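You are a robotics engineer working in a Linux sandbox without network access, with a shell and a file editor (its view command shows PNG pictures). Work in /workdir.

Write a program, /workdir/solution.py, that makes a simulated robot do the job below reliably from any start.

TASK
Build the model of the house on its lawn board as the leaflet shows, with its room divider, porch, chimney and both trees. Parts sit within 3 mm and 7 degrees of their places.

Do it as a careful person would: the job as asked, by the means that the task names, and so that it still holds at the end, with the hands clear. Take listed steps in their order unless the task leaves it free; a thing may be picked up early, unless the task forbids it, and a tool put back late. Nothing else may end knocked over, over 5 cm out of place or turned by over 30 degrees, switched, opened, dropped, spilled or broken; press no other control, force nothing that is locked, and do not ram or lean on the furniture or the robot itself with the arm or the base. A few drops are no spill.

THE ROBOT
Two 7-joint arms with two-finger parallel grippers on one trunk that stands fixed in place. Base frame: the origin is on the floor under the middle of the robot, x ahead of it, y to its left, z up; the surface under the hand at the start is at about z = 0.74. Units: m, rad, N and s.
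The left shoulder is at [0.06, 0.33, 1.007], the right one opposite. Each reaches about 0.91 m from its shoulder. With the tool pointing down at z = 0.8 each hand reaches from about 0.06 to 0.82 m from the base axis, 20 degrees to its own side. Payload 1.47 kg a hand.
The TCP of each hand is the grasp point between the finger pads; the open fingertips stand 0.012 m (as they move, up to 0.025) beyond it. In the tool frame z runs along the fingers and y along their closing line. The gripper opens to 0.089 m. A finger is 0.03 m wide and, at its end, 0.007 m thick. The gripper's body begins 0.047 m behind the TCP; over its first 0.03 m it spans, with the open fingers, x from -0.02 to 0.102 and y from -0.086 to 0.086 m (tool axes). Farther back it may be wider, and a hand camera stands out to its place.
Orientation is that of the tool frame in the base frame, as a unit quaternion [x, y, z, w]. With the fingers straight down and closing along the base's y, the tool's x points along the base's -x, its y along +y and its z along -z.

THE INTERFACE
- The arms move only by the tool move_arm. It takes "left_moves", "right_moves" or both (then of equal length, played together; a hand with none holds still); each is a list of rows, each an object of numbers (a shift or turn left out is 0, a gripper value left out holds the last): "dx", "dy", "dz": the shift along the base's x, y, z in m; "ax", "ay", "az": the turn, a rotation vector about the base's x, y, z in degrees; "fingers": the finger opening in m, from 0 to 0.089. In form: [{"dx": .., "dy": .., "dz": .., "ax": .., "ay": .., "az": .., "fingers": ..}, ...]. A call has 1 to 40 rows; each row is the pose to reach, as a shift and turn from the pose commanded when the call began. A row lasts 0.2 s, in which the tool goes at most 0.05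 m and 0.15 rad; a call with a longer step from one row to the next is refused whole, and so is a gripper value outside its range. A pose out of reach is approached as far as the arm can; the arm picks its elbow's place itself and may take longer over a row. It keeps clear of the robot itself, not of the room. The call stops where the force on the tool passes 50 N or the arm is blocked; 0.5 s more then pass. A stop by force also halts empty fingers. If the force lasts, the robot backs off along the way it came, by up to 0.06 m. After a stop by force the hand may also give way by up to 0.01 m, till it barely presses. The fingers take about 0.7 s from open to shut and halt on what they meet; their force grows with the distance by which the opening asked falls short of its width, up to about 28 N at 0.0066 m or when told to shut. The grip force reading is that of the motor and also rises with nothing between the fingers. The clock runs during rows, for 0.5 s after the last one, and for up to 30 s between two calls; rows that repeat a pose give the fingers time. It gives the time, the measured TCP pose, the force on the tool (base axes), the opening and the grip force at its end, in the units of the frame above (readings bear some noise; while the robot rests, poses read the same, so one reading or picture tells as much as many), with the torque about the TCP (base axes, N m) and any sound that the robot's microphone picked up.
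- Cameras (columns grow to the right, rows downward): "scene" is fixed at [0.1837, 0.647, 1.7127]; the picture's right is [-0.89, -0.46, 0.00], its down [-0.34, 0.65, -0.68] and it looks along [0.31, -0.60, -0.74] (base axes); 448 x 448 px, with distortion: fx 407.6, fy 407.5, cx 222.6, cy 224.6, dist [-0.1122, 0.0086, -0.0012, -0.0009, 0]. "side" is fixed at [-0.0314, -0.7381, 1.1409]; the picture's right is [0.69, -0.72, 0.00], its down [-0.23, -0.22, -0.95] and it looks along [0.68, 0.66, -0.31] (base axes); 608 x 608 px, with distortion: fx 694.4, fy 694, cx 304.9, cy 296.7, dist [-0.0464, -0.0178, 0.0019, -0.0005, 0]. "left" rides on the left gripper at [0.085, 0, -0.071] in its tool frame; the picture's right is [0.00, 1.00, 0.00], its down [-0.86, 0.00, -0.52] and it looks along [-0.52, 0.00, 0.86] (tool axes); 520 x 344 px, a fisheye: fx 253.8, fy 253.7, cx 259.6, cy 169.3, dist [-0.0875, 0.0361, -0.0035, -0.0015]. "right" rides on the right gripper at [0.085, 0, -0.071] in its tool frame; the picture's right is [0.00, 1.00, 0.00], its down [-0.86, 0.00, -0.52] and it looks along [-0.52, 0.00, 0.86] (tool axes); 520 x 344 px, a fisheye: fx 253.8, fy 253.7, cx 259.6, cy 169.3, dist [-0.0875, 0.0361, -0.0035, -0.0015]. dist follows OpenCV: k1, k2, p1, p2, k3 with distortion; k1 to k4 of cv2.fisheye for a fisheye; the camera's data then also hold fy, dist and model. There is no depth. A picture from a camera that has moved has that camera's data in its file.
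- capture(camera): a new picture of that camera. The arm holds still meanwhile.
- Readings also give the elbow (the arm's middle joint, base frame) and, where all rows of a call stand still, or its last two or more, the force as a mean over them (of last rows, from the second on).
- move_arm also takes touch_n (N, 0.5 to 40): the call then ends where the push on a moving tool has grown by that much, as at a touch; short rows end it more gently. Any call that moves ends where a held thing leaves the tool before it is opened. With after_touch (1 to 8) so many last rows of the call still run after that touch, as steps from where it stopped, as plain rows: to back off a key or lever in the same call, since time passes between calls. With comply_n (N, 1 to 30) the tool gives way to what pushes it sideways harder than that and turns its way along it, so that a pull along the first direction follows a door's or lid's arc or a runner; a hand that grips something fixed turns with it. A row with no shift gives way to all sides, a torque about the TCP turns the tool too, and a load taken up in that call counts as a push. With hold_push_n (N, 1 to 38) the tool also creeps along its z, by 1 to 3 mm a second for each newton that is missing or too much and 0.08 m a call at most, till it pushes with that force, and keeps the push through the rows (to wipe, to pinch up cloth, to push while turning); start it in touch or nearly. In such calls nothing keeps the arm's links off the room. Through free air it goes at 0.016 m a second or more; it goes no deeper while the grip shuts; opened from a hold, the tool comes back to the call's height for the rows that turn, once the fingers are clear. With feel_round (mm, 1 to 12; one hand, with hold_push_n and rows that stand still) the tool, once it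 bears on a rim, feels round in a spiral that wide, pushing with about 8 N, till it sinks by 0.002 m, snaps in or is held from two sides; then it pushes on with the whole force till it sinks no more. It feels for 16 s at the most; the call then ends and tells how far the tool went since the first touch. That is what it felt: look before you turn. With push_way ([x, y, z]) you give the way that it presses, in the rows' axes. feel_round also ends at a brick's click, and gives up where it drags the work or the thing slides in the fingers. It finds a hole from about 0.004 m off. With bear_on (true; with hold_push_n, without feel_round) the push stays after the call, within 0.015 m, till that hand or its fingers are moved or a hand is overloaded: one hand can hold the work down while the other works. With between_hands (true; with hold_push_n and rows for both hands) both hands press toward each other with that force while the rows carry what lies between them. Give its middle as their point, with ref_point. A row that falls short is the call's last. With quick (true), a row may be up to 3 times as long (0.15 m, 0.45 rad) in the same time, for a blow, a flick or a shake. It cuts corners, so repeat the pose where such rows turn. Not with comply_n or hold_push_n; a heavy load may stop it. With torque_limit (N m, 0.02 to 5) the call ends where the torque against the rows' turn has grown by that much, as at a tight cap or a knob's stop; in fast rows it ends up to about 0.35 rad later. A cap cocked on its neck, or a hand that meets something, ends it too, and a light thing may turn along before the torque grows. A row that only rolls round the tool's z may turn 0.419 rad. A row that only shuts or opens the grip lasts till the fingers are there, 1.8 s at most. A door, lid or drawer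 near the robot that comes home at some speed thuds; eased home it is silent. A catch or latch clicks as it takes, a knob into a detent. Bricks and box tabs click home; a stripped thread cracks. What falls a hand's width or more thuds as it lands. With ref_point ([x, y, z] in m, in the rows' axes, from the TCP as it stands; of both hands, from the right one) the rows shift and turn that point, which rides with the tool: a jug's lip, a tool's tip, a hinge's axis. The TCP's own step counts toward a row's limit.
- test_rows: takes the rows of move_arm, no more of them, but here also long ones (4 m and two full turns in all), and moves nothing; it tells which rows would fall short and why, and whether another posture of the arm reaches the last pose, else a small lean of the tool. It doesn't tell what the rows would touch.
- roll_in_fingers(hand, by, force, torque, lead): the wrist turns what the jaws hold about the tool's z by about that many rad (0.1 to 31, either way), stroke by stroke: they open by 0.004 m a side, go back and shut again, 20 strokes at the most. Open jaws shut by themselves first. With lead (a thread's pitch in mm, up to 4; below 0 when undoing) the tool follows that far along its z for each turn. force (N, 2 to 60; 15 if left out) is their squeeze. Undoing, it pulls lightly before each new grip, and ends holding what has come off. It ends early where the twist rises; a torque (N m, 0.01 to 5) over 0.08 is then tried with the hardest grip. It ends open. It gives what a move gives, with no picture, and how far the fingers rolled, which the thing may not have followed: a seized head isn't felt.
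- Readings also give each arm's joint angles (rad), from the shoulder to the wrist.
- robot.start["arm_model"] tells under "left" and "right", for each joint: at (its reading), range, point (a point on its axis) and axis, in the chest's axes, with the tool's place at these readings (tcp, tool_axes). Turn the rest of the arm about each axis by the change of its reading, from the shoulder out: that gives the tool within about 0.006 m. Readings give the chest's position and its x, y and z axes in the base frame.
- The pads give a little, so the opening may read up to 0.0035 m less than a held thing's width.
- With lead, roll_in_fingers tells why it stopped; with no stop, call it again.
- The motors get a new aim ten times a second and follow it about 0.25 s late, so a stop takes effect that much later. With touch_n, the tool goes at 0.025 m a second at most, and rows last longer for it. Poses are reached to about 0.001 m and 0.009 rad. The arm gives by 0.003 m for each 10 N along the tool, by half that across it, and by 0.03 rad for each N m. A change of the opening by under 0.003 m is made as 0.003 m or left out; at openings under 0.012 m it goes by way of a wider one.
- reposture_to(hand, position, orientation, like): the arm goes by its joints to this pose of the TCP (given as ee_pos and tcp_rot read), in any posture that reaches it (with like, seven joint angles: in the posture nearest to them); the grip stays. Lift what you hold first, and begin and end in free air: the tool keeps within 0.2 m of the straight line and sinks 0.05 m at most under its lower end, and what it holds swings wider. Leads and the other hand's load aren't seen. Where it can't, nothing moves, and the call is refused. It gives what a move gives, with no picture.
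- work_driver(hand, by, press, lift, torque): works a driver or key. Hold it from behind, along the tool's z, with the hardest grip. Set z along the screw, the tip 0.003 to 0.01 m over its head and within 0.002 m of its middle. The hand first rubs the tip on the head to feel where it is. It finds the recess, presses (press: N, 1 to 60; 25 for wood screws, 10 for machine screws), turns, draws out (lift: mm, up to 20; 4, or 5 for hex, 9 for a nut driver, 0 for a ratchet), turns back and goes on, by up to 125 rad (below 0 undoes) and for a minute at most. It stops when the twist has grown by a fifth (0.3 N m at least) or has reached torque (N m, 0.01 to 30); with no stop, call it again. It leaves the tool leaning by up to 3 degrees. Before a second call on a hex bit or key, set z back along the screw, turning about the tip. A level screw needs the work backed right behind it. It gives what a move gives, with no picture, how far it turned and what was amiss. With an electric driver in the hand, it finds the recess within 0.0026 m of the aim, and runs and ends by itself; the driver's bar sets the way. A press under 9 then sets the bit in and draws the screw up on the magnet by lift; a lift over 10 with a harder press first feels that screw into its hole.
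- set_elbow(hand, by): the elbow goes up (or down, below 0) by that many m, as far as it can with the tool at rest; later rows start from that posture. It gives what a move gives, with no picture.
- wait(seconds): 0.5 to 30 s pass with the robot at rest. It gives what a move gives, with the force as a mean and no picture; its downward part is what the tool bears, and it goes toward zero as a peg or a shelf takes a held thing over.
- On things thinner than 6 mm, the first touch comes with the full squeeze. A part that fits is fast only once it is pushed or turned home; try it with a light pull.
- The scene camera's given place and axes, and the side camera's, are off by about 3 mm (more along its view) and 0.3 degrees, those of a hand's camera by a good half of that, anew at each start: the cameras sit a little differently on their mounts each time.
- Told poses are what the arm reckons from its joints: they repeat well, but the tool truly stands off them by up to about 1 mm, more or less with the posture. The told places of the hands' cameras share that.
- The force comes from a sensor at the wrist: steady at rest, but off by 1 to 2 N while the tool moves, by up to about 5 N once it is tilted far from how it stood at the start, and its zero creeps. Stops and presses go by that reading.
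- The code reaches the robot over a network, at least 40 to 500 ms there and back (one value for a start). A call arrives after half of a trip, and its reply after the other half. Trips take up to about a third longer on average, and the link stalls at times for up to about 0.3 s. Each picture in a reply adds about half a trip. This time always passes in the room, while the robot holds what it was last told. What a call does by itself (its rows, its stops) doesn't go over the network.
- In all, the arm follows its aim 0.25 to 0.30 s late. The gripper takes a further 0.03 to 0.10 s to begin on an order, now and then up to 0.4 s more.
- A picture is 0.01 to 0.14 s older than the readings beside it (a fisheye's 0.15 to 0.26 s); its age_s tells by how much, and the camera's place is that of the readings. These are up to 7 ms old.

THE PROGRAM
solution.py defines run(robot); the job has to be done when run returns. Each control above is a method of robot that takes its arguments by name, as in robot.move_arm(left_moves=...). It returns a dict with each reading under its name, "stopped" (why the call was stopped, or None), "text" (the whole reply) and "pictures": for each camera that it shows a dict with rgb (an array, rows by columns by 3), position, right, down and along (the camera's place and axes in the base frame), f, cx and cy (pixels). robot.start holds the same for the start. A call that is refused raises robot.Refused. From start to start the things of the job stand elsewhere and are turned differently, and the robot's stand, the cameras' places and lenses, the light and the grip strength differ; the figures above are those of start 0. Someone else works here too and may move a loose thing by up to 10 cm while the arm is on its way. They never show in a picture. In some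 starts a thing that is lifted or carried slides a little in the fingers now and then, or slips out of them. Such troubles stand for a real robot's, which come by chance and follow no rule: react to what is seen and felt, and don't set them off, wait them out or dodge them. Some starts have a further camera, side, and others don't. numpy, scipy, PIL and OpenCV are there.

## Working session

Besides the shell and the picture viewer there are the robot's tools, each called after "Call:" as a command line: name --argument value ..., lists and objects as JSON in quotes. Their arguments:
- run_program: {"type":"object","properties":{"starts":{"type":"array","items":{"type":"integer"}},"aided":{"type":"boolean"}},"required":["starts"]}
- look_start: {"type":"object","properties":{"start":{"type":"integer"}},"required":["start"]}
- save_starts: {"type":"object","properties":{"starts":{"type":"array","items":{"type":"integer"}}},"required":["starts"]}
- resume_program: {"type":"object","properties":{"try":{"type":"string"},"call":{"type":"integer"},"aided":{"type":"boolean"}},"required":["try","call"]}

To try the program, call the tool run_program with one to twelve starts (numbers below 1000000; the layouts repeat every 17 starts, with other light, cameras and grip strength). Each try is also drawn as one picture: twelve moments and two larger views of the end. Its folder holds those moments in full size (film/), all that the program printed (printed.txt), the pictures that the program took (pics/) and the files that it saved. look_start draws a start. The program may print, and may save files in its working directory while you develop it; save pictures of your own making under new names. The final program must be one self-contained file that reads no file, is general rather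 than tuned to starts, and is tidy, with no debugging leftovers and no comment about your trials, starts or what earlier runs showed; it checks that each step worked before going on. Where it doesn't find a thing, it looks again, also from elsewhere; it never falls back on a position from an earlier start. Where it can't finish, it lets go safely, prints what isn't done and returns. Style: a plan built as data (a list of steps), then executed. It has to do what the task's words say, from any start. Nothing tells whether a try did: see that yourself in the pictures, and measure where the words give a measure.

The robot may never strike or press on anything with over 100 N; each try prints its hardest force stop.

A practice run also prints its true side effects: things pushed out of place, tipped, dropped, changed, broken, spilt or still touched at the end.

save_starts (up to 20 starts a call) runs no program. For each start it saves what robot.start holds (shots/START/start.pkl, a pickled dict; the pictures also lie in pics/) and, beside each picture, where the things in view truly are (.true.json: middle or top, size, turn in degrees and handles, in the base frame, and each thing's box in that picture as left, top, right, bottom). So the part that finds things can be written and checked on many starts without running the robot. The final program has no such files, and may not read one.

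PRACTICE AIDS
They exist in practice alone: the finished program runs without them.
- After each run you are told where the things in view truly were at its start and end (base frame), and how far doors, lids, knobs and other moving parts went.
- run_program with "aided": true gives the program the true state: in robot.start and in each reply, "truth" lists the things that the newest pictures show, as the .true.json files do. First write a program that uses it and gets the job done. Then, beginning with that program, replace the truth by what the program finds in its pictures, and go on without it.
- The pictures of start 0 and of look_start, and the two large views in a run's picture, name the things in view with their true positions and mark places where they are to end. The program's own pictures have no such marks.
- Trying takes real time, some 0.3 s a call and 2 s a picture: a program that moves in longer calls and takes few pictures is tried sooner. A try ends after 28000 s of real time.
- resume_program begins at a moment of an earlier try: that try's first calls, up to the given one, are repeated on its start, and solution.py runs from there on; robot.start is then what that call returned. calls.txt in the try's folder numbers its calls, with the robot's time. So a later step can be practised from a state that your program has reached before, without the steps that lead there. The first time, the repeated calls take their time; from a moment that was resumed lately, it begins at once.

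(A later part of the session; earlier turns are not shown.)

```bash
cd /workdir; wc -l src/*; cat src/7_job.py
```

```text
  189 src/1_geometry.py
  180 src/2_models.py
  349 src/3_vision.py
  152 src/4_arms.py
  143 src/5_scene.py
  318 src/6_planner.py
  545 src/7_job.py
 1876 total


# ---------------------------------------------------------------------------- the job

@dataclass
class Seat:
    """Where a part goes, and how it is brought there."""
    place: np.ndarray           # its pose on the board or stand
    gates: tuple = (12,)        # heights over that, in mm, at which the aim is checked
    aside: tuple = (0, 0)       # how far, in mm, it keeps from its neighbours on the way down


PLAN = [
    ("survey",),
    ("draw_near", "rack", 3.3),
    ("build", "divider", Seat(socket(-35, 25, 90))),
    ("build", "door", Seat(socket(0, -26))),
    ("build", "doorway wall", Seat(socket(0, -26), (72, 48, 12), (0, -2.5))),
    ("draw_near", "board", 3.5),
    ("build", "window wall", Seat(socket(0, 76), (72, 12), (0, 2.5))),
    ("build", "gable", Seat(socket(81, 25, 90), (79, 12), (2.5, 0))),
    ("build", "gable", Seat(socket(-81, 25, 90), (79, 12), (-2.5, 0))),
    ("push_back", "rack"),
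    ("build", "column", Seat(socket(-28, -54))),
    ("build", "column", Seat(socket(28, -54))),
    ("build", "canopy", Seat(socket(0, -54, 90, 48), (23, 11), (0, -2))),
    ("build", "roof", Seat(socket(0, 25, 0, 55.5))),
    ("build", "chimney", Seat(socket(50, 53), (109, 12))),
    ("push_back", "board"),
    ("build", "maple", Seat(socket(122, -55))),
    ("build", "fir", Seat(socket(-122, -55))),
    ("inspect",),
    ("withdraw",),
]
SURVEY = [(0.42, 0.38, 30), (0.62, 0.36, 25), (0.62, 0.10, 0), (0.42, 0.10, 0)]     # x, outward, heading
NUDGES = [(0, 0), (0, 0), (1, 0), (-1, 0), (0, 1), (0, -1), (2, 0), (-2, 0)]        # mm, while seeking a slot
ATTEMPTS = 6
LEEWAY = 0.025      # how far from its place the board or the rack may be left


class Job:
    """Carries out the steps of the plan."""

    def __init__(self, robot):
        self.hands = [Hand(robot, side) for side in HANDS]
        self.scene = Scene()
        self.planner = Planner(self.scene, self.hands)
        self.board = self.scene.stands["board"]
        self.area, self.built, self.pulls = None, {}, {}

    # ------------------------------------------------------------------ getting about

    def other(self, hand):
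        return self.hands[hand is self.hands[0]]

    def fly(self, hand, goal, joints=None):
        """Takes a hand up, and over to a pose at the flying height."""
        rise = self.planner.ascent(hand, hand.frame)[1:]
        if rise:
            hand.move(*rise, step=0.045)
        joints = hand.arm.posture(goal) if joints is None else joints
        hand.reposture(goal, joints)

    def rest(self, hand):
        rotation = about(Z, -70 * hand.outward) @ about(Y, -25) @ DOWN
        goal = pose((0.3, 0.5 * hand.outward, self.scene.table + FLYING_HEIGHT + 0.02), rotation)
        if gap(hand.frame, goal)[0] > 0.01:
            self.fly(hand, goal)

    def watch(self, worker, tool):
        """Brings the other hand to where it sees the worker set a part down; gives the hands that can look."""
        watcher, room = self.other(worker), Envelope(WIDE_OPEN, 0.04, 0.04)
        body = gripper_shade(WIDE_OPEN).cloud
        cloud = np.vstack([self.scene.cloud(), apply(worker.frame, body), apply(tool, body)])
        for goal, _ in self.planner.lookout(watcher, tool[:3, 3] + 0.03 * tool[:3, 2]):
            if not any(room.hits(each, cloud) for each in trace([watcher.frame, goal], 0.05)) \
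                    and watcher.can_follow([goal]):
                watcher.move(goal, step=0.045, fingers=WIDE_OPEN)
                return [worker, watcher]
        return [worker]

    # ------------------------------------------------------------------ looking

    def look(self, hand, with_tint=False):
        view = hand.look()
        view.table, view.grippers = self.scene.table, [thing for each in self.hands for thing in each.outline()]
        view.balance(self.scene.known, (0.25, 0.1, 0.05) if with_tint else (0.06, 0.06), with_tint)
        return view

    def sweep(self, hand, with_tint=False):
        """Pictures of one half of the table."""
        self.rest(self.other(hand))
        views = []
        for x, outward, heading in SURVEY:
            tool = pose((x, outward * hand.outward, self.scene.table + FLYING_HEIGHT + 0.02),
                        about(Z, heading * hand.outward) @ DOWN)
            if not views:
                self.fly(hand, tool)
            hand.move(tool, step=0.045, **({} if self.scene.group(hand.tool)[1:] else {"fingers": WIDE_OPEN}))
            views.append(self.look(hand, with_tint))
        return views

    def survey(self):
        views = []
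        for hand in self.hands:
            views += self.sweep(hand, with_tint=True)
            hand.calibrate(views[-len(SURVEY):])
        for root in self.scene.loose * 2:
            self.scene.locate(root, views)
        for root in self.scene.loose:
            self.find(root)
        self.scene.table = self.board.frame[2, 3] - BOARD_HEIGHT * MM
        footprint = self.scene.cloud()[:, :2]
        self.area = np.array([footprint.min(axis=0), footprint.max(axis=0)])
        for end, more in ((0, -0.14), (1, 0.14)):
            (near, far), edge = self.area[:, 0], self.area[end, 1]
            strip = [(x, edge + share * more, self.scene.table) for x in np.linspace(near, (near + far) / 2, 8)
                     for share in (0.3, 0.6, 1)]
            self.area[end, 1] += more * self.scene.is_bare(np.array(strip), views)

    def find(self, root):
        """Makes sure that it is known where a loose thing is."""
        views = []
        for hand in self.hands:
            if root.local is None:
                views += self.sweep(hand)
                self.scene.search(root, views)
        if root.local is None:
            raise Trouble(f"the {root.name} is nowhere to be seen")

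    def sight(self, hands, part, base, **options):
        """Measures a part, held or standing, and the board or stand under it, in the same pictures."""
        views = [self.look(hand) for hand in hands]
        if base and not self.scene.locate(base, views):
            base.local = None
            raise Trouble(f"the {base.name} is not where it was")
        return self.scene.track(part, base, views, **options)

    # ------------------------------------------------------------------ handling one part

    def take(self, part, plan):
        """Looks at a part from above and from close by, and pinches it."""
        hand, giver, root = plan.hand, self.other(plan.hand), part.base or part
        self.planner.tried.append((part, hand, plan.hold))
        if root is not giver.tool:
            self.rest(giver)
        self.fly(hand, plan.descent[0], plan.joints)
        for path in (None, plan.descent):
            if path:
                hand.move(*path, fingers=plan.pinch.opening)
            view = self.look(hand)
            self.scene.review(view)
            if root is giver.tool:
                self.scene.track(part, None, [self.look(giver), view])
            elif not self.scene.locate(root, [view]):
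                root.local = None
                raise Trouble("it is not where it was")
            if gap(part.frame @ plan.hold, plan.start @ plan.hold)[0] > 0.008 or part.error(plan.start)[1] > 8:
                raise Trouble("it has moved")
        if part.base in self.scene.stands.values():
            self.scene.track(part, root, [view])
        self.pinch(part, plan)
        if root is giver.tool:
            giver.grip(giver.pinch.opening)
            giver.move(backed(giver.frame, 2 * STAND_OFF), step=0.015)
            self.rest(giver)

    def pinch(self, part, plan):
        """Goes in from the stand-off and shuts the fingers on a part."""
        hand, tool = plan.hand, part.frame @ plan.hold
        if not hand.can_follow([tool, *plan.route[::4], plan.route[-1], plan.goal @ plan.hold]):
            raise Trouble("the arm can't follow the path")
        hand.move(backed(tool, STAND_OFF - 0.01))
        if not hand.move(tool, step=0.005, touch=5):
            if gap(hand.frame, tool)[0] > 0.004:
                raise Trouble("the fingers met something")
            hand.shift(1.5 * MM * Z)
        hand.grip(0)
        if not -0.004 < hand.width - plan.pinch.width < 0.002:
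            raise Trouble(f"the fingers closed on {hand.width / MM:.1f} mm")
        error = inverse(hand.frame) @ part.frame @ plan.hold
        hand.pinch, part.base = plan.pinch, hand.tool
        part.local = pose(error[:3, 3] * [1, 0, 1], turn(turn_vector(error[:3, :3]) * Y)) @ inverse(plan.hold)
        part.grasped = part.local

    def holds(self, hand, part):
        return part.base is hand.tool and hand.width > hand.pinch.width - 0.005

    def carry(self, hand, part, goal, route=None):
        """Lifts the held part and takes it over to above a pose."""
        route = route or self.planner.onward(hand, part, goal)
        if not route:
            raise Trouble("it can't be carried there")
        hand.shift(min(0.015, route[0][2, 3] - hand.frame[2, 3]) * Z, step=0.005)
        hand.move(*route, step=0.032)

    def steer(self, hand, part, goal):
        """Brings the held part to a pose near by, as exactly as the arm allows."""
        if np.linalg.norm((goal - part.frame)[:2, 3]) > 0.02:
            raise Trouble("it is no longer over its place")
        hand.move(goal @ inverse(part.local), step=0.01)
        for _ in range(3):
            error = goal[:3, 3] - part.frame[:3, 3]
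            if np.linalg.norm(error[:2]) < 0.35 * MM:
                break
            hand.shift(error)

    def insert(self, hand, part, base, place, seat):
        """Lowers the held part through its gates into its seat, and lets go of it there."""
        def goal(height, aside=(0, 0)):
            return shifted(base.frame @ place, base.frame[:3, :3] @ np.r_[aside, height] * MM)

        def height():
            return (part.frame[2, 3] - goal(0)[2, 3]) / MM

        def levels():
            return goal(0)[2, 3], goal(FOOT)[2, 3]

        hands = self.watch(hand, goal(0) @ inverse(part.local))
        self.sight(hands, part, base)
        for gate in seat.gates:
            for nudge in NUDGES:
                self.steer(hand, part, goal(height(), np.add(seat.aside, nudge)))
                if hand.shift((gate - height()) * MM * Z, step=0.005, touch=5):
                    self.sight(hands, part, base, settled=True)
                    break
                self.sight(hands, part, base, levels=levels())
                hand.shift(0.008 * Z)
            else:
                raise Trouble("something is in its way")
        for nudge in NUDGES:
            self.steer(hand, part, goal(seat.gates[-1], np.multiply(seat.aside, 0.1) + nudge))
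            hand.shift(-(height() + 6) * MM * Z, step=1.5 * MM, touch=7)
            if 1.2 < height() < FOOT - 3:
                hand.shift(-(height() + 3) * MM * Z, step=1.5 * MM, touch=12)
            self.sight(hands, part, base, settled=True, levels=levels())
            if height() < 2:
                break
            hand.shift((seat.gates[-1] - height() + 2) * MM * Z, step=0.005)
            self.sight(hands, part, base)
        else:
            raise Trouble("it does not go home")
        self.release(hand, part, base)
        part.local = place
        if self.sight(hands, part, base) < 0.3:
            part.base = part.local = None
            raise Trouble("it did not stay in its place")
        if not self.is_seated(part, goal(0)):
            raise Trouble("it does not sit well")

    @staticmethod
    def is_seated(part, goal):
        distance, angle = part.error(goal)
        return distance < 2.5 * MM and angle < 5

    def lay_down(self, hand, part, goal):
        """Sets the held part on the table."""
        self.sight(self.watch(hand, goal @ inverse(part.local)), part, None)
        hand.move(shifted(goal @ inverse(part.local), 0.012 * Z), step=0.02)
        hand.shift(-0.015 * Z, step=1.5 * MM, touch=4)
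        self.release(hand, part, None)
        if not self.scene.locate(part, [self.look(hand)]):
            part.local = None
            raise Trouble(f"the {part.name} did not stay where it was laid")

    def release(self, hand, part, base):
        part.attach(base)
        hand.grip(hand.pinch.opening)
        hand.move(backed(hand.frame, STAND_OFF), step=0.012)

    def recover(self):
        """Frees the hands after a mishap; what they still hold is set down on the table."""
        for hand in self.hands:
            for part in self.scene.group(hand.tool)[1:]:
                if self.holds(hand, part):
                    self.set_aside(hand, part)
                else:
                    part.base = part.local = None
            if hand.width < 0.085 and hand.frame[2, 3] < self.scene.table + 0.2:
                hand.grip(min(hand.width + 0.012, WIDE_OPEN))
                hand.move(backed(hand.frame, 0.03), step=0.012)

    def set_aside(self, hand, part):
        """Takes the held part over a free spot, if it can, and lowers it until it rests."""
        for spot in self.free_spots(part)[:24:4]:
            goal = shifted(part.frame, np.r_[apply(spot, part.shape.middle)[:2] - part.middle[:2], 0])
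            route = self.planner.onward(hand, part, goal)
            if route:
                self.carry(hand, part, goal, route)
                break
        hand.shift((self.scene.table - hand.frame[2, 3]) * Z, step=0.005, touch=4)
        self.release(hand, part, None)

    def persist(self, what, action, remedy=None):
        """Tries an action a few times; after each mishap the hands are freed, and a remedy is applied."""
        for count in range(ATTEMPTS):
            try:
                if count and remedy:
                    remedy()
                return action()
            except Trouble as trouble:
                print(f"{what}: {trouble}")
            for _ in range(3):
                with suppress(Trouble):
                    self.recover()
                    break
        raise Trouble(f"the {what} could not be done")

    # ------------------------------------------------------------------ making room

    def lane(self, name):
        """Poses that cover where the board or the rack is drawn, and where the fingers push it back."""
        home, pull = self.pulls[name]
        end = pull + 0.03 * unit(pull) * (np.linalg.norm(pull) > LEEWAY)
        return [shifted(home, share * end) for share in (0, 0.5, 1)]

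    def free_spots(self, part):
        lanes = [apply(frame, SHAPES[name].cloud) for name in self.pulls for frame in self.lane(name)]
        return self.planner.spots(part, self.area, lanes)

    def unblock(self, part, ways, fixed=()):
        """The first of some ways to move a part, or None; parts that hinder it are moved off, unless they are fixed."""
        near = [other for other in self.scene.strays
                if other not in (part, *fixed) and np.linalg.norm(other.middle - part.middle) < 0.15]
        near.sort(key=lambda other: np.linalg.norm(other.middle - part.middle))
        for count in range(len(near) + 1):
            for plan in ways(near[:count]):
                if count == 0:
                    return plan
                self.park(near[count - 1], (part, *fixed))
                return self.unblock(part, ways, (near[count - 1], *fixed))

    def park(self, part, fixed=()):
        """Moves a loose part out of the way: the maple, which stands badly, into the holder."""
        holder = self.scene.stands["holder"]
        for place in TREE_SOCKETS if part.name == "maple" and holder.local is not None else ():
            for plan in self.planner.transfers(part, [part.frame], [holder.frame @ place]):
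                return self.bring(part, plan, holder, Seat(place))
        if not self.lay_anew(part, fixed=fixed):
            raise Trouble(f"there is no place to put the {part.name}")

    def lay_anew(self, part, onward=None, fixed=()):
        """Lays a loose part on a free spot, if it can; with onward, on one from which that finds a way."""
        plan = self.unblock(part, lambda others: self.planner.detours(part, self.free_spots(part), others, onward), fixed)
        if plan:
            self.take(part, plan)
            self.carry(plan.hand, part, plan.goal, plan.route)
            self.lay_down(plan.hand, part, plan.goal)
        return bool(plan)

    def choose(self, part, goal):
        """A way to take a part to a pose, after laying it anew or holding it out to the other hand if need be."""
        for kind in (self.planner.transfers, self.planner.handovers):
            def ways(starts, ignoring):
                return kind(part, starts, [goal], ignoring)

            plan = self.unblock(part, lambda ignoring: ways([part.frame], ignoring))
            if not plan and part.base is None and self.lay_anew(part, ways):
                plan = next(ways([part.frame], ()), None)
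                if not plan:
                    raise Trouble("it did not come to lie as planned")
            if plan and kind == self.planner.handovers:
                self.take(part, plan)
                self.carry(plan.hand, part, plan.goal, plan.route)
                self.sight([plan.hand], part, None)
                plan.hand.move(plan.goal @ inverse(part.local), step=0.02)
                plan = next(self.planner.transfers(part, [part.frame], [goal]), None)
            if plan:
                return plan
        raise Trouble("there is no way to take it to its place")

    def bring(self, part, plan, base, seat):
        """Takes a part to a seat; if it won't go in, it is put back where it came from."""
        hand, place, (source, origin) = plan.hand, inverse(base.frame) @ plan.goal, (part.base, part.local)
        self.take(part, plan)
        for route in (plan.route, None, None):
            try:
                self.find(base)
                self.carry(hand, part, base.frame @ place, route)
                return self.insert(hand, part, base, place, seat)
            except Trouble as trouble:
                if not self.holds(hand, part):
                    raise
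                print(f"{part.name}: {trouble}")
        if source in self.scene.stands.values():
            self.find(source)
            self.carry(hand, part, source.frame @ origin)
            self.insert(hand, part, source, origin, Seat(origin))
        raise Trouble("it had to be put down")

    # ------------------------------------------------------------------ the steps

    def build(self, name, seat):
        part = next(part for part in self.scene.parts if part.name == name and part not in self.built)

        def attempt():
            self.find(self.board)
            self.find(part.base or part)
            goal = self.board.frame @ seat.place
            if self.is_seated(part, goal):
                return part.attach(self.board)
            self.bring(part, self.choose(part, goal), self.board, seat)

        def remedy():
            self.find(self.board)
            if self.planner.effort(part, self.board.frame @ seat.place) > 2:
                self.draw_near("board", 2)

        self.planner.tried.clear()
        self.persist(name, attempt, remedy)
        self.built[part] = seat

    def needed_pull(self, stand, effort):
        """How far the board or the rack must come for the arms to work on all of it within some effort."""
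        if stand is self.board:
            parts = {part.name: part for part in self.scene.parts if part not in self.built}
            poses = [(parts[name], shifted(stand.frame @ seat.place, seat.gates[0] * MM * Z))
                     for _, name, seat in (step for step in PLAN if step[0] == "build") if name in parts]
        else:
            poses = [(part, shifted(part.frame, 0.06 * Z)) for part in self.scene.group(stand)[1:]]
        for pull in np.arange(0, 0.2, 0.02)[:, None] * -stand.frame[:3, 1] * [1, 1, 0]:
            limit = 0.8 * effort if pull.any() else effort
            if all(self.planner.effort(part, shifted(frame, pull)) < limit for part, frame in poses):
                break
        return pull

    def draw_near(self, name, effort):
        """Draws the board or the rack closer by a wall that stands in it, if it is too far away."""
        stand = self.scene.stands[name]
        walls = [part for part in self.scene.group(stand) if part.name in dict(STOCK["rack"])]

        def attempt():
            self.find(stand)
            pull = self.needed_pull(stand, effort)
            if not pull.any() or not walls:
                return
            wall = min(walls, key=lambda part: part.middle[0])
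            home = self.pulls[name][0] if name in self.pulls else stand.frame
            self.pulls[name] = home, stand.frame[:3, 3] - home[:3, 3] + pull
            for part in reversed(self.scene.strays):
                if part.base is None and any(touches(stand.shape, frame, apply(part.frame, part.shape.cloud), 0.012)
                                             for frame in self.lane(name)):
                    self.park(part)
            plan, place = self.choose(wall, shifted(wall.frame, pull)), wall.local
            self.take(wall, plan)
            before = wall.frame
            try:
                plan.hand.shift(pull, step=0.005, touch=20)
            finally:
                stand.frame = wall.frame @ inverse(before) @ stand.frame
                self.release(plan.hand, wall, stand)
                wall.local = place
            self.sight([plan.hand], wall, stand)
            if self.needed_pull(stand, effort).any():
                raise Trouble("it is still too far away")

        self.persist(f"pull on the {name}", attempt)

    def push_back(self, name):
        """Pushes the board or the rack back to where it was drawn from."""
        stand, (home, _) = self.scene.stands[name], self.pulls.get(name, (None, None))

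        def missing():
            self.find(stand)
            return (home - stand.frame)[:3, 3] @ stand.frame[:3, 1]

        def attempt():
            if missing() > LEEWAY:
                self.shove(stand, missing())
            if missing() > LEEWAY:
                raise Trouble("it is not back yet")

        if home is not None:
            self.persist(f"push on the {name}", attempt)
            del self.pulls[name]

    def shove(self, stand, distance):
        """Pushes a board or rack away, with the open fingertips against its near side."""
        self.find(stand)
        way, cloud, envelope = stand.frame[:3, 1], self.scene.cloud(), Envelope(WIDE_OPEN)
        edge = apply(stand.frame, stand.shape.hull[:, 1].min() * Y)
        for lean, flip, hand in itertools.product((0, 15, 30), (180, 0), self.hands):
            tool = pose(edge, stand.frame[:3, :3] @ about(Z, 90) @ about(Y, -lean) @ about(Z, flip) @ DOWN)
            tool = shifted(tool, Z * (self.scene.table + 0.004 - envelope.extent(tool, 2).min()) - 0.035 * way)
            arrival = not envelope.hits(tool, cloud) and self.planner.arrival(hand, tool, envelope, cloud)
            if arrival and hand.arm.follow([shifted(tool, (distance + 0.02) * way)], arrival[0]) is not None:
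                break
        else:
            raise Trouble("there is no room for the fingers")
        self.rest(self.other(hand))
        self.fly(hand, arrival[2][0], arrival[1])
        hand.move(*arrival[2], fingers=WIDE_OPEN)
        before = stand.frame
        if not self.scene.locate(stand, [self.look(hand)]) or gap(before, stand.frame)[0] > 0.008:
            raise Trouble("it has moved")
        if not hand.move(tool, step=0.005, touch=5):
            raise Trouble("the fingers met something")
        hand.shift((distance + 0.019) * way, step=0.005, touch=20)
        stand.frame = shifted(stand.frame, max((hand.frame[:3, 3] - tool[:3, 3]) @ way - 0.019, 0) * way)
        hand.move(shifted(hand.frame, -0.02 * way), shifted(hand.frame, 0.08 * Z - 0.02 * way), step=0.02)
        if not self.scene.locate(stand, [self.look(hand)]):
            stand.local = None

    def inspect(self):
        """Looks the model over from both sides, and sets again whatever has left its place."""
        def attempt():
            self.find(self.board)
            views = []
            for hand in self.hands:
                self.rest(self.other(hand))
                for goal, joints in itertools.islice(self.planner.lookout(hand, self.board.middle), 1):
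                    self.fly(hand, goal, joints)
                    views.append(self.look(hand))
            if not self.scene.locate(self.board, views):
                self.board.local = None
                raise Trouble("the board is not where it was")
            return views

        views = self.persist("look at the model", attempt)
        for part, seat in list(self.built.items()):
            if self.scene.track(part, self.board, views, settled=True) < 0.25:
                part.base = part.local = None
            if part.local is None or not self.is_seated(part, self.board.frame @ seat.place):
                print(f"The {part.name} has left its place.")
                del self.built[part]
                self.build(part.name, seat)

    def withdraw(self):
        """Lets go of everything, and takes both hands away from the table."""
        self.persist("withdrawal", lambda: (self.recover(), *map(self.rest, self.hands)))


def run(robot):
    job, left = Job(robot), list(PLAN)
    try:
        while left:
            action, *arguments = left[0]
            getattr(job, action)(*arguments)
            left.pop(0)
        print("The house is built.")
    except (Trouble, robot.Refused) as trouble:
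        print(f"Stopped, because {trouble}.")
        print("Not done:", ", ".join(" ".join(step[:2]) for step in left if step[0] != "withdraw"))
        with suppress(Trouble, robot.Refused):
            job.withdraw()
```

```bash
cd /workdir; cat src/6_planner.py
```

```text
# ---------------------------------------------------------------------------- planning

FLYING_HEIGHT = 0.26    # over the table, where an arm may change its posture
STAND_OFF = 0.045       # from a grasp, where the hand takes its last look

# Where a pinched point may lie on the pads (aside of their middle, short of their tips; mm), and at what cost.
ON_POINT = {(0, 12): 0, (0, 7): 0.6, (5, 7): 0.8, (5, 4.5): 1.6, (10, 3.5): 2.5}
ON_RIM = {(0, 12): 0, (0, 7): 0.3, (0, 4): 0.6, (0, 1): 1, (0, -2): 1.6, (0, -5): 2.5}
ON_SHEET = {(0, 7): 0, (0, 3): 0.3, (0, 1.5): 0.8, (7, 1.5): 1.3, (12, 1.5): 2}


@dataclass(eq=False)
class Pinch:
    """A way to hold a part, in its own frame and in millimetres."""
    across: float           # its width between the pads
    points: list            # the middles between the pads
    pads: dict
    sweep: int = 50         # degrees by which the hand may lean either way round the closing line
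    closing: tuple = (0, 1, 0)
    side: tuple = (0, 0, 1)     # from where the hand comes

    @property
    def width(self):
        return self.across * MM

    @property
    def opening(self):
        return min(self.width + (0.014 if self.across > 30 else 0.011), WIDE_OPEN)

    @cached_property
    def grasps(self):
        """Poses of the tool in the part's frame, and how much worse each holds it than the best."""
        axes = np.array([np.cross(self.closing, self.side), self.closing, self.side]).T
        pads = {(way * aside, depth): cost for (aside, depth), cost in self.pads.items() for way in (1, -1)}
        holds, costs = [], []
        for point, angle, (aside, depth), flip in itertools.product(
                self.points, range(-self.sweep, self.sweep + 1, 10), pads, (0, 180)):
            rotation = axes @ about(Y, angle) @ about(Z, flip) @ DOWN
            pad = np.array([aside * MM, 0, finger_reach(self.width) - depth * MM])
            holds.append(pose(np.array(point) * MM - rotation @ pad, rotation))
            costs.append(pads[aside, depth] + (np.hypot(*point[:2]) / 50) ** 2)
        return np.array(holds), np.array(costs)


def by_rim(xs, z, across=8, sweep=50):
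    return Pinch(across, [(x, 0, z) for x in xs], ON_RIM, sweep)


def by_height(xs, height):
    return Pinch(height, [(x, 0, height / 2) for x in xs], ON_SHEET, 0, (0, 0, 1), (0, 1, 0))


# The first pinch of a part suits its seat; the others are for picking it up where that one can't.
PINCHES = {
    "divider": [by_rim((0, -28, 28), 58), by_height((0, -18, 18), 68)],
    "door": [by_rim((0,), 41, sweep=90), Pinch(24, [(0, 0, 41), (0, 0, 30)], ON_SHEET, 100, (1, 0, 0))],
    "doorway wall": [by_rim((0, -28, 28, -56, 56), 65), by_height((-43, 43), 75)],
    "window wall": [by_rim((0, -28, 28, -56, 56), 65), by_height((0, -25, 25, -45, 45), 75)],
    "gable": [Pinch(8, [(0, 0, 95), (-28, 0, 80), (28, 0, 80)], ON_RIM),
              Pinch(80, [(0, 0, -8.5)], {(0, 3): 0, (0, 1.5): 0.5}, 0, (1, 0, 0), (0, 1, 0))],
    "column": [Pinch(10, [(0, 0, 44)], ON_POINT, 100)],
    "canopy": [Pinch(80, [(0, 0, 5)], ON_SHEET), Pinch(46, [(0, y, 5) for y in (0, -20, 20)], ON_SHEET, 50, (1, 0, 0))],
    "roof": [by_rim((0, -25, 25, -50, 50), 57, 9.6)],
    "chimney": [Pinch(22, [(0, 0, 133)], ON_POINT, 100), Pinch(17.7, [(0, 0, z) for z in (105, 70, 35)], ON_POINT, 130)],
    "maple": [Pinch(38, [(0, 0, 44)], ON_POINT, 100)],
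    "fir": [Pinch(34, [(0, 0, 31)], ON_POINT, 100), Pinch(27, [(0, 0, 48)], ON_POINT, 100),
            Pinch(8, [(0, 0, 9)], ON_POINT, 130)],
}


def backed(tool, distance):
    return shifted(tool, -distance * tool[:3, 2])


class Envelope:
    """The room that the gripper needs at some opening, and to shut from there to some width."""

    def __init__(self, opening, fingers=1.5 * MM, body=4 * MM, width=None):
        self.boxes = gripper_boxes(opening)
        self.boxes += np.where(np.arange(len(self.boxes)) < 4, fingers, body)[:, None, None] * [[-1], [1]]
        self.boxes[:2, 1, 2] = finger_reach(width) + 0.5 * MM if width else self.boxes[:2, 1, 2]
        corners = np.vstack([list(itertools.product(*box.T)) for box in self.boxes])
        self.corners = corners[ConvexHull(corners).vertices]

    @property
    def cloud(self):
        return np.vstack([np.mgrid[tuple(slice(a, b, 1j * (2 + (b - a) // 0.012)) for a, b in box.T)].reshape(3, -1).T
                          for box in self.boxes])

    def extent(self, tools, axis):
        """The corners' coordinates along an axis of the base."""
        return tools[..., axis, :3] @ self.corners.T + tools[..., axis, 3:]

    def hits(self, tool, cloud):
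        points = within(self.corners, tool, cloud, 0)
        return any(np.all((points > low) & (points < high), axis=1).any() for low, high in self.boxes)


def within(corners, frame, cloud, margin):
    """Those points of a cloud that lie in the box round some corners, in the frame of these corners."""
    outer = apply(frame, corners)
    for axis in (2, 1, 0):
        values = cloud[:, axis]
        cloud = cloud[(values > outer[:, axis].min() - 2 * abs(margin)) & (values < outer[:, axis].max() + 2 * abs(margin))]
    points = apply(inverse(frame), cloud)
    return points[np.all((points > corners.min(axis=0) - margin) & (points < corners.max(axis=0) + margin), axis=1)]


def touches(shape, frame, cloud, margin):
    points = within(shape.hull, frame, cloud, margin)
    return bool(len(points)) and shape.depth(points).min() < margin


@dataclass
class Transfer:
    """A way for one hand to move a part."""
    hand: Hand
    pinch: Pinch
    start: np.ndarray       # the part's pose before
    goal: np.ndarray        # and after
    hold: np.ndarray        # the tool's pose in the part's frame
    joints: np.ndarray      # the posture in which the hand arrives over the part
    descent: list           # the tool's poses from there to its stand-off
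    route: list             # and from over the start to over the goal


class Planner:
    """Chooses hands, grasps and paths that keep clear of what is in the scene."""

    def __init__(self, scene, hands):
        self.scene, self.hands, self.tried = scene, hands, []

    def ascent(self, hand, tool):
        """Poses from this one up to the flying height, drawing in as far as the arm needs to."""
        path, top = [tool], self.scene.table + FLYING_HEIGHT
        limit = max(0.96, hand.arm.stretch(tool))
        while path[-1][2, 3] < top - MM:
            tool = shifted(tool, Z * min(0.04, top - tool[2, 3]))
            while hand.arm.stretch(tool) > limit:
                tool = shifted(tool, 0.005 * unit((hand.arm.shoulder - tool[:3, 3]) * [1, 1, 0]))
            path.append(tool)
        return path

    def strain(self, tools, envelope, farthest):
        """How awkward poses of the tool are for each hand; infinite where they can't be had."""
        tilt = np.degrees(np.arccos(np.clip(-tools[..., 2, 2], -1, 1)))
        heights = envelope.extent(tools, 2) - self.scene.table
        room = np.all((heights > 0) & (envelope.extent(tools, 0) < farthest + 0.15 * heights), axis=-1)
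        costs = []
        for hand in self.hands:
            stretch = hand.arm.stretch(tools)
            cost = (tilt / 35) ** 2 + (np.maximum(stretch - 0.9, 0) / 0.05) ** 2 + 0.5 * stretch \
                + np.maximum(np.abs(hand.arm.roll(tools)) - 2.3, 0) * 2
            costs.append(np.where(room & (stretch < 0.985), cost, np.inf))
        return np.array(costs)

    def options(self, part, pinch, frames):
        """The part's poses that look like these, the tool's poses for each grasp of them, and their strain."""
        alike = (np.asarray(frames)[:, None] @ part.symmetries()).reshape(-1, 4, 4)
        tools = alike @ pinch.grasps[0][:, None]
        board = self.scene.stands["board"]
        farthest = max(apply(thing.frame, thing.shape.hull)[:, 0].max() for thing in (board, part)) + 0.055
        return alike, tools, self.strain(tools, Envelope(pinch.opening, 0.5 * MM, width=pinch.width), farthest)

    def effort(self, part, frame):
        """The least strain with which a part can be held at some pose."""
        pinch = PINCHES[part.name][0]
        return np.min(self.options(part, pinch, [frame])[2].min(axis=(0, 2)) + pinch.grasps[1])

    def is_covered(self, part, ignoring=()):
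        """Whether something loose lies on a part."""
        return any(touches(part.shape, shifted(part.frame, Z * lift * MM), apply(other.frame, other.shape.cloud), -MM)
                   for other in self.scene.strays if other not in (part, *ignoring) for lift in (8, 16, 24, 32))

    def obstacles(self, part, ignoring=()):
        """Points on all that a part and its hand must keep clear of, a hand that holds it now included."""
        holders = [apply(hand.frame, Envelope(hand.width).cloud) for hand in self.hands if part.base is hand.tool]
        return np.vstack([self.scene.cloud(without=(part, *ignoring)), *holders])

    def transfers(self, part, starts, goals, ignoring=(), hands=None):
        """Ways to move a part from one of some poses to one of some others, the easiest first."""
        if len(starts) and len(goals) and not (np.array_equal(starts[0], part.frame) and self.is_covered(part, ignoring)):
            cloud = self.obstacles(part, ignoring)
            idle = [hand for hand in hands or self.hands if part.base is not hand.tool]
            for pinch in PINCHES[part.name]:
                yield from self.transfers_by(pinch, idle, part, starts, goals, cloud)

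    def transfers_by(self, pinch, hands, part, starts, goals, cloud):
        holds, penalties = pinch.grasps
        penalties = np.array([penalties + sum(0.5 * (np.abs(holds - hold)[:, 2].max(axis=1) < 0.003)
                                              for *whose, hold in self.tried if whose == [part, hand])
                              + (0 if hand in hands else np.inf) for hand in self.hands])
        shut, spread = Envelope(pinch.width + 1.5 * MM, 0, 2 * MM), Envelope(pinch.opening, width=pinch.width)
        frames, tools, costs = zip(*(self.options(part, pinch, each) for each in (starts, goals)))
        totals = costs[0].min(axis=2) + costs[1].min(axis=2) + penalties

        @lru_cache(maxsize=None)
        def is_free(end, grasp, index):
            tool = tools[end][grasp, index]
            return not any(spread.hits(each, cloud) for each in (
                tool, backed(tool, STAND_OFF / 2), backed(tool, STAND_OFF), shifted(tool, 0.02 * Z), shifted(tool, 0.05 * Z)))

        while totals.min() < np.inf:
            side, grasp = np.unravel_index(totals.argmin(), totals.shape)
            hand, (first, second) = self.hands[side], (cost[side, grasp] for cost in costs)
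            rolls = [hand.arm.roll(each[grasp]) for each in tools]
            pairs = first[:, None] + second + 0.15 * np.abs(rolls[0][:, None] - rolls[1])
            i, j = np.unravel_index(pairs.argmin(), pairs.shape)
            pick, place = tools[0][grasp, i], tools[1][grasp, j]
            if shut.hits(holds[grasp], part.shape.cloud):
                first[:] = np.inf
            elif not is_free(0, grasp, i):
                first[i] = np.inf
            elif not is_free(1, grasp, j) or hand.arm.posture(place) is None:
                second[j] = np.inf
            elif not (arrival := self.arrival(hand, pick, spread, cloud)):
                first[i] = np.inf
            else:
                second[j] = np.inf
                route = self.route(hand, part.shape, holds[grasp], pick, place, arrival[0], pinch.opening, cloud)
                if route:
                    start = frames[0][i - i % len(part.symmetries())]
                    hold = inverse(start) @ pick
                    yield Transfer(hand, pinch, start, place @ inverse(hold), hold, *arrival[1:], route)
            totals[side, grasp] = first.min() + second.min() + penalties[side, grasp]

    def handovers(self, part, starts, goals, ignoring=()):
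        """Ways for one hand to hold a part out so that the other can take it on to one of some poses."""
        for giver, taker in itertools.permutations(self.hands):
            meeting = pose(rotation=about(X, 45 * giver.outward))
            meeting = shifted(meeting, (0.48, 0, self.scene.table + 0.21) - apply(meeting, part.shape.middle))
            onward = [plan for plan in itertools.islice(self.transfers(part, [meeting], goals, ignoring, [taker]), 8)]
            for plan in itertools.islice(self.transfers(part, starts, [meeting], ignoring, [giver]), 30 * bool(onward)):
                body = apply(plan.goal @ plan.hold, Envelope(plan.pinch.opening).cloud)
                if any(not Envelope(each.pinch.opening, 0.008, 0.015).hits(meeting @ each.hold, body) for each in onward):
                    yield plan

    def detours(self, part, spots, ignoring=(), onward=None):
        """Ways to lay a part on one of some spots; with onward, on one from which that finds a way."""
        if next(self.transfers(part, [part.frame], [shifted(part.frame, 0.2 * Z - [0.1, 0, 0])], ignoring), None):
            for first in range(0, len(spots), 12):
                goals = spots[first:first + 12]
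                if onward:
                    goals = [plan.start for plan in itertools.islice(onward(goals, ignoring), 3)]
                yield from self.transfers(part, [part.frame], goals, ignoring)

    def arrival(self, hand, pick, envelope, cloud):
        """The posture at a grasp, that at the flying height over it, and the way down to the stand-off."""
        path = self.ascent(hand, backed(pick, STAND_OFF))
        low = hand.arm.posture(pick)
        high = None if low is None else hand.arm.follow(path, low)
        if high is not None and not any(envelope.hits(tool, cloud) for tool in path):
            return low, high, path[::-1]

    def route(self, hand, shape, hold, pick, place, joints, opening, cloud):
        """The lowest free way over from one grasp pose to another that the arm can follow, or None."""
        change = Rotation.from_matrix(place[:3, :3] @ pick[:3, :3].T)
        spin = (2 * np.arctan2(*change.as_quat()[2:]) + np.pi) % (2 * np.pi) - np.pi
        lean = turn_vector(turn(-spin * Z) @ change.as_matrix())
        envelope, inward = Envelope(opening, 0.01, 0.01), unit((hand.arm.shoulder - pick[:3, 3]) * [1, 1, 0])
        for spin, bow in itertools.product((spin, spin - 2 * np.pi * np.sign(spin)), (0, 0.08)):
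            count = 2 + int(max(gap(pick, place)[0] / 0.03, (abs(spin) + np.linalg.norm(lean)) / 0.13))
            path = np.array([pose(between(pick, place, share)[:3, 3] + bow * np.sin(np.pi * share) * inward,
                                  turn(share * spin * Z) @ turn(share * lean) @ pick[:3, :3])
                             for share in np.linspace(0, 1, count)])
            path[:, 2, 3] += 0.03
            if hand.arm.stretch(path).max() > 0.99 or hand.arm.follow(path, joints) is None:
                continue
            for tool in path:
                while envelope.hits(tool, cloud) or touches(shape, tool @ inverse(hold), cloud, 0.015) \
                        or min(envelope.extent(tool, 2).min(), apply(tool @ inverse(hold), shape.hull)[:, 2].min()) \
                        < self.scene.table + 0.015:
                    tool[2, 3] += 0.01
            steps = np.abs(np.arange(count)[:, None] - np.arange(count))
            path[:, 2, 3] = np.max(path[:, 2, 3] - 0.012 * np.maximum(steps - 1, 0), axis=1)
            if hand.arm.stretch(path).max() < 0.99 and hand.arm.follow([*path, place], joints) is not None:
                return list(path)

    def onward(self, hand, part, goal):
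        """The way for a part that is in the hand already."""
        hold = inverse(part.local)
        return self.route(hand, part.shape, hold, hand.frame, goal @ hold, hand.joints, hand.width,
                          self.scene.cloud(without=[part]))

    def spots(self, part, area, reserved):
        """Free places on the table for a part, as it lies now but turned anyhow; the best first."""
        cell = 0.005
        taken = np.vstack([self.scene.cloud(without=[part]), *reserved])[:, :2]
        free = np.ones(((area[1] - area[0]) / cell + 1).astype(int), np.uint8)
        cells = ((taken - area[0]) / cell).astype(int)
        free[tuple(cells[np.all((cells >= 0) & (cells < free.shape), axis=1)].T)] = 0
        room = cv2.distanceTransform(free, cv2.DIST_L2, 3) * cell
        rests = self.scene.rests(part)[::3]
        rest = rests[np.argmax(rests[:, 2, 2] * part.frame[2, 2] + np.linalg.norm(rests[:, 2, :2], axis=1)
                               * np.linalg.norm(part.frame[2, :2]))]
        found = []
        for degrees in range(0, 360, 30):
            frame = turned(rest, about(Z, degrees), np.zeros(3))
            outline = apply(frame, part.shape.cloud[::len(part.shape.cloud) // 80])[:, :2]
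            places = np.mgrid[area[0, 0]:area[1, 0]:0.02, area[0, 1]:area[1, 1]:0.02].reshape(2, -1).T
            places = places[np.all((places + outline.min(axis=0) > area[0]) & (places + outline.max(axis=0) < area[1]), axis=1)]
            cells = ((places[:, None] + outline - area[0]) / cell).astype(int)
            clear = room[cells[..., 0], cells[..., 1]].min(axis=1)
            worth = np.minimum(clear, 0.05) - 0.05 * np.linalg.norm(places - part.middle[:2], axis=1)
            found += [(worth[k], shifted(frame, np.r_[places[k], 0])) for k in np.argsort(-worth)[:90:6] if clear[k] > 0.02]
        return [frame for _, frame in sorted(found, key=lambda pair: -pair[0])]

    def lookout(self, hand, point):
        """A pose of the tool from which its camera watches a point from the side, and the posture there."""
        for degrees, distance in itertools.product((70, 50, 90), (0.23, 0.27)):
            rotation = about(Z, -hand.outward * degrees)
            tool = pose(np.r_[point[:2], self.scene.table + 0.235] - distance * rotation[:, 0],
                        rotation @ about(Y, -25) @ DOWN)
            joints = hand.arm.posture(tool)
            if joints is not None:
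                yield tool, joints
```

```bash
cd /workdir; cat src/5_scene.py
```

```text
# ---------------------------------------------------------------------------- the table

LEVEL = np.array([1, 1, 0.3]), np.array([0.15, 0.15, 1])      # how freely a resting thing shifts and turns
# How a part may slide in the fingers: down and across (mm), and round their closing line (degrees).
SLIDES = [(down, across, angle) for down in range(11) for across in (0, -4, 4) for angle in range(-6, 7, 2)
          if not across or (down % 3 == 0 and angle % 4 == 0)]
# How it may stand wrong in a socket: too high (mm), and leaning about its x and y (degrees).
LEANS = [(2, 0, 0), (4, 0, 0), (6, 0, 0), (8, 0, 0), (0, 6, 0), (0, -6, 0), (0, 0, 6), (0, 0, -6)]


class Scene:
    """What is believed to be on the table, kept up to date from pictures."""

    def __init__(self):
        self.table = 0.74
        self.stands = {name: Thing(name, SHAPES[name]) for name in ("board", "rack", "holder")}
        self.parts = [Thing(name, SHAPES[name], place, self.stands[stand])
                      for stand, stock in STOCK.items() for name, place in stock]
        self.parts += [Thing(name, SHAPES[name]) for name in ("roof", "canopy", "maple", "fir")]
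        self.everything = [*self.stands.values(), *self.parts]

    @property
    def known(self):
        return [thing for thing in self.everything if (thing.base or thing).local is not None]

    @property
    def loose(self):
        """The things that rest on the table by themselves, found or not."""
        return [thing for thing in self.everything if thing.base is None]

    @property
    def strays(self):
        """The parts that have been seen outside any socket."""
        return [part for part in self.parts if part.base is None and part.local is not None]

    def group(self, root):
        return [root, *(part for part in self.parts if part.base is root)]

    def cloud(self, without=()):
        return np.vstack([apply(thing.frame, thing.shape.cloud) for thing in self.known if thing not in without])

    def measure(self, root, views):
        """Fits a loose thing to the pictures; if it does not match them then, it is put back."""
        before, group = root.frame, self.group(root)
        freedom = Freedom(group, 4 * LEVEL[0], 3 * LEVEL[1]) if root.name in self.stands else Freedom(group, [4, 4, 2], 3)
        found, sought = sum(fit([freedom], views, self.known).values())
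        share = colour_match(group, views, self.known)[0]
        if sought >= 12 and found > 0.5 * sought and share > (0.2 if found > 0.8 * sought else 0.45):
            return True
        root.frame = before
        return False

    def track(self, part, base, views, settled=False, levels=()):
        """Fits a part that is held or stands in a socket, with the stand under it; gives the share of edges found.

        A settled part keeps its pose unless another fits clearly better.  Levels are heights at which it may rest.
        """
        if part.base.name == "tool":
            tool, tilt = part.base.frame, 1.5 if part.name in ROUND else 0.5
            spreads, axes, pivot = ([1, 0.3, 1], [tilt, 1.2, tilt]), tool[:3, :3], apply(tool, 0.012 * Z)
            origin, down = tool @ part.grasped, unit(-axes[2] * [1, 0, 1])
            jumps = [(np.r_[fall * down + across * np.cross(Y, down), 0, angle, 0],
                      0.2 * fall + 2.5 * abs(across) + 1.2 * abs(angle)) for fall, across, angle in SLIDES]
        else:
            origin, spreads, axes, pivot = part.frame, (1, 2), part.frame[:3, :3], part.frame[:3, 3]
            jumps = [(np.r_[0, 0, lean, 0], np.sum(np.abs(lean))) for lean in LEANS]
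        tight, usual = (Freedom([part], *np.multiply(scale, spreads), axes, pivot) for scale in (0.1, 1))
        others = [Freedom([view], 1.5, 0.3, pivot=view.origin) for view in views[1:]]
        if base:
            others.append(Freedom([each for each in self.group(base) if each is not part], 2 * LEVEL[0], LEVEL[1]))
        sought = fit([tight, *others], views, self.known, reaches=(6, 4, 2, 2))[part][1]
        margin = 5 + 0.1 * sought if settled else 4

        def worth(trial):
            part.frame, doubt = trial
            rests = any(abs(part.frame[2, 3] - level) < 1.4 * MM for level in levels)
            return support(part, views, self.known) - doubt + rests * (margin + 10)

        trials = [(part.frame, 0)] + [(usual.moved(origin, np.r_[jump[:3] * MM, np.radians(jump[3:])]), margin + doubt)
                                      for jump, doubt in jumps]
        part.frame, jumped = max(trials, key=worth)
        freedom = usual if jumped or not settled else tight
        found, sought = fit([freedom], views, self.known, reaches=(3, 2, 2))[part]
        return (found + 3) / (sought + 5)

    def rests(self, root):
        """The poses, over the origin, in which a loose thing may be found."""
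        if root.name in self.stands:
            return np.array([root.resting(np.eye(3), self.table)])
        rotations = [np.eye(3), *(about(*way) for way in LYING.get(root.name, [(X, 90), (X, -90)]))]
        return np.array([root.resting(rotation, self.table + height * MM) for rotation in rotations for height in (0, 10, 20)])

    def search(self, root, views):
        """Looks for a loose thing anywhere in these pictures."""
        before, group = root.local, self.group(root)
        root.frame = np.eye(4)
        search = Search(group, views, self.known)
        frames = search.guesses(self.rests(root))
        if len(frames):
            frames = search.improve(frames, (12, 12, 0), (0, 0, 12))
            trials = list(frames[:2])
            if root.name not in self.stands:
                trials += list(search.improve(frames, (6, 6, 6), (10, 10, 10))[:2])
            for root.frame in trials:
                if self.measure(root, views):
                    if root.name == "roof":
                        self.turn_roof(root, views)
                    return True
        root.local = before
        return False

    def turn_roof(self, roof, views):
        """Turns the model of the roof so that its chimney hole is on the dark patch."""
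        votes = 0
        for view, side in itertools.product(views, (1, -1)):
            points = np.array([(end * (50 + x), side * (28 + y), RIDGE + 5.6 - PITCH * (28 + y))
                               for end in (side, -side) for x in (-4, 0, 4) for y in (-4, 0, 4)])
            points = apply(roof.frame, points * MM)
            if visible(view, points, self.known).all():
                hole, slates = np.split(np.log(view.colours(view.project(points)[None])[0] + 6), 2)
                votes += side * abs(hole.mean() - slates.mean())
        if votes < 0:
            roof.frame = roof.frame @ socket(0, 0, 180, 0)

    def locate(self, root, views):
        """Finds a loose thing in these pictures, first of all where it was seen last."""
        return (root.local is not None and self.measure(root, views)) or self.search(root, views)

    def is_bare(self, points, views):
        """Whether nearly all of these points show bare table in some picture."""
        bare = [visible(view, points, self.known)
                & (view.likeness(view.colours(view.project(points)[None])[0], np.array(TABLE_COLOUR)) > 0.5) for view in views]
        return np.any(bare, axis=0).mean() > 0.9

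    def review(self, view):
        """Notices loose things that someone has moved, and finds them again if they are in view."""
        for root in self.loose:
            if root.local is not None:
                share, size = colour_match(self.group(root), [view], self.known)
                if share < 0.55 and size > 300:
                    self.locate(root, [view])
```

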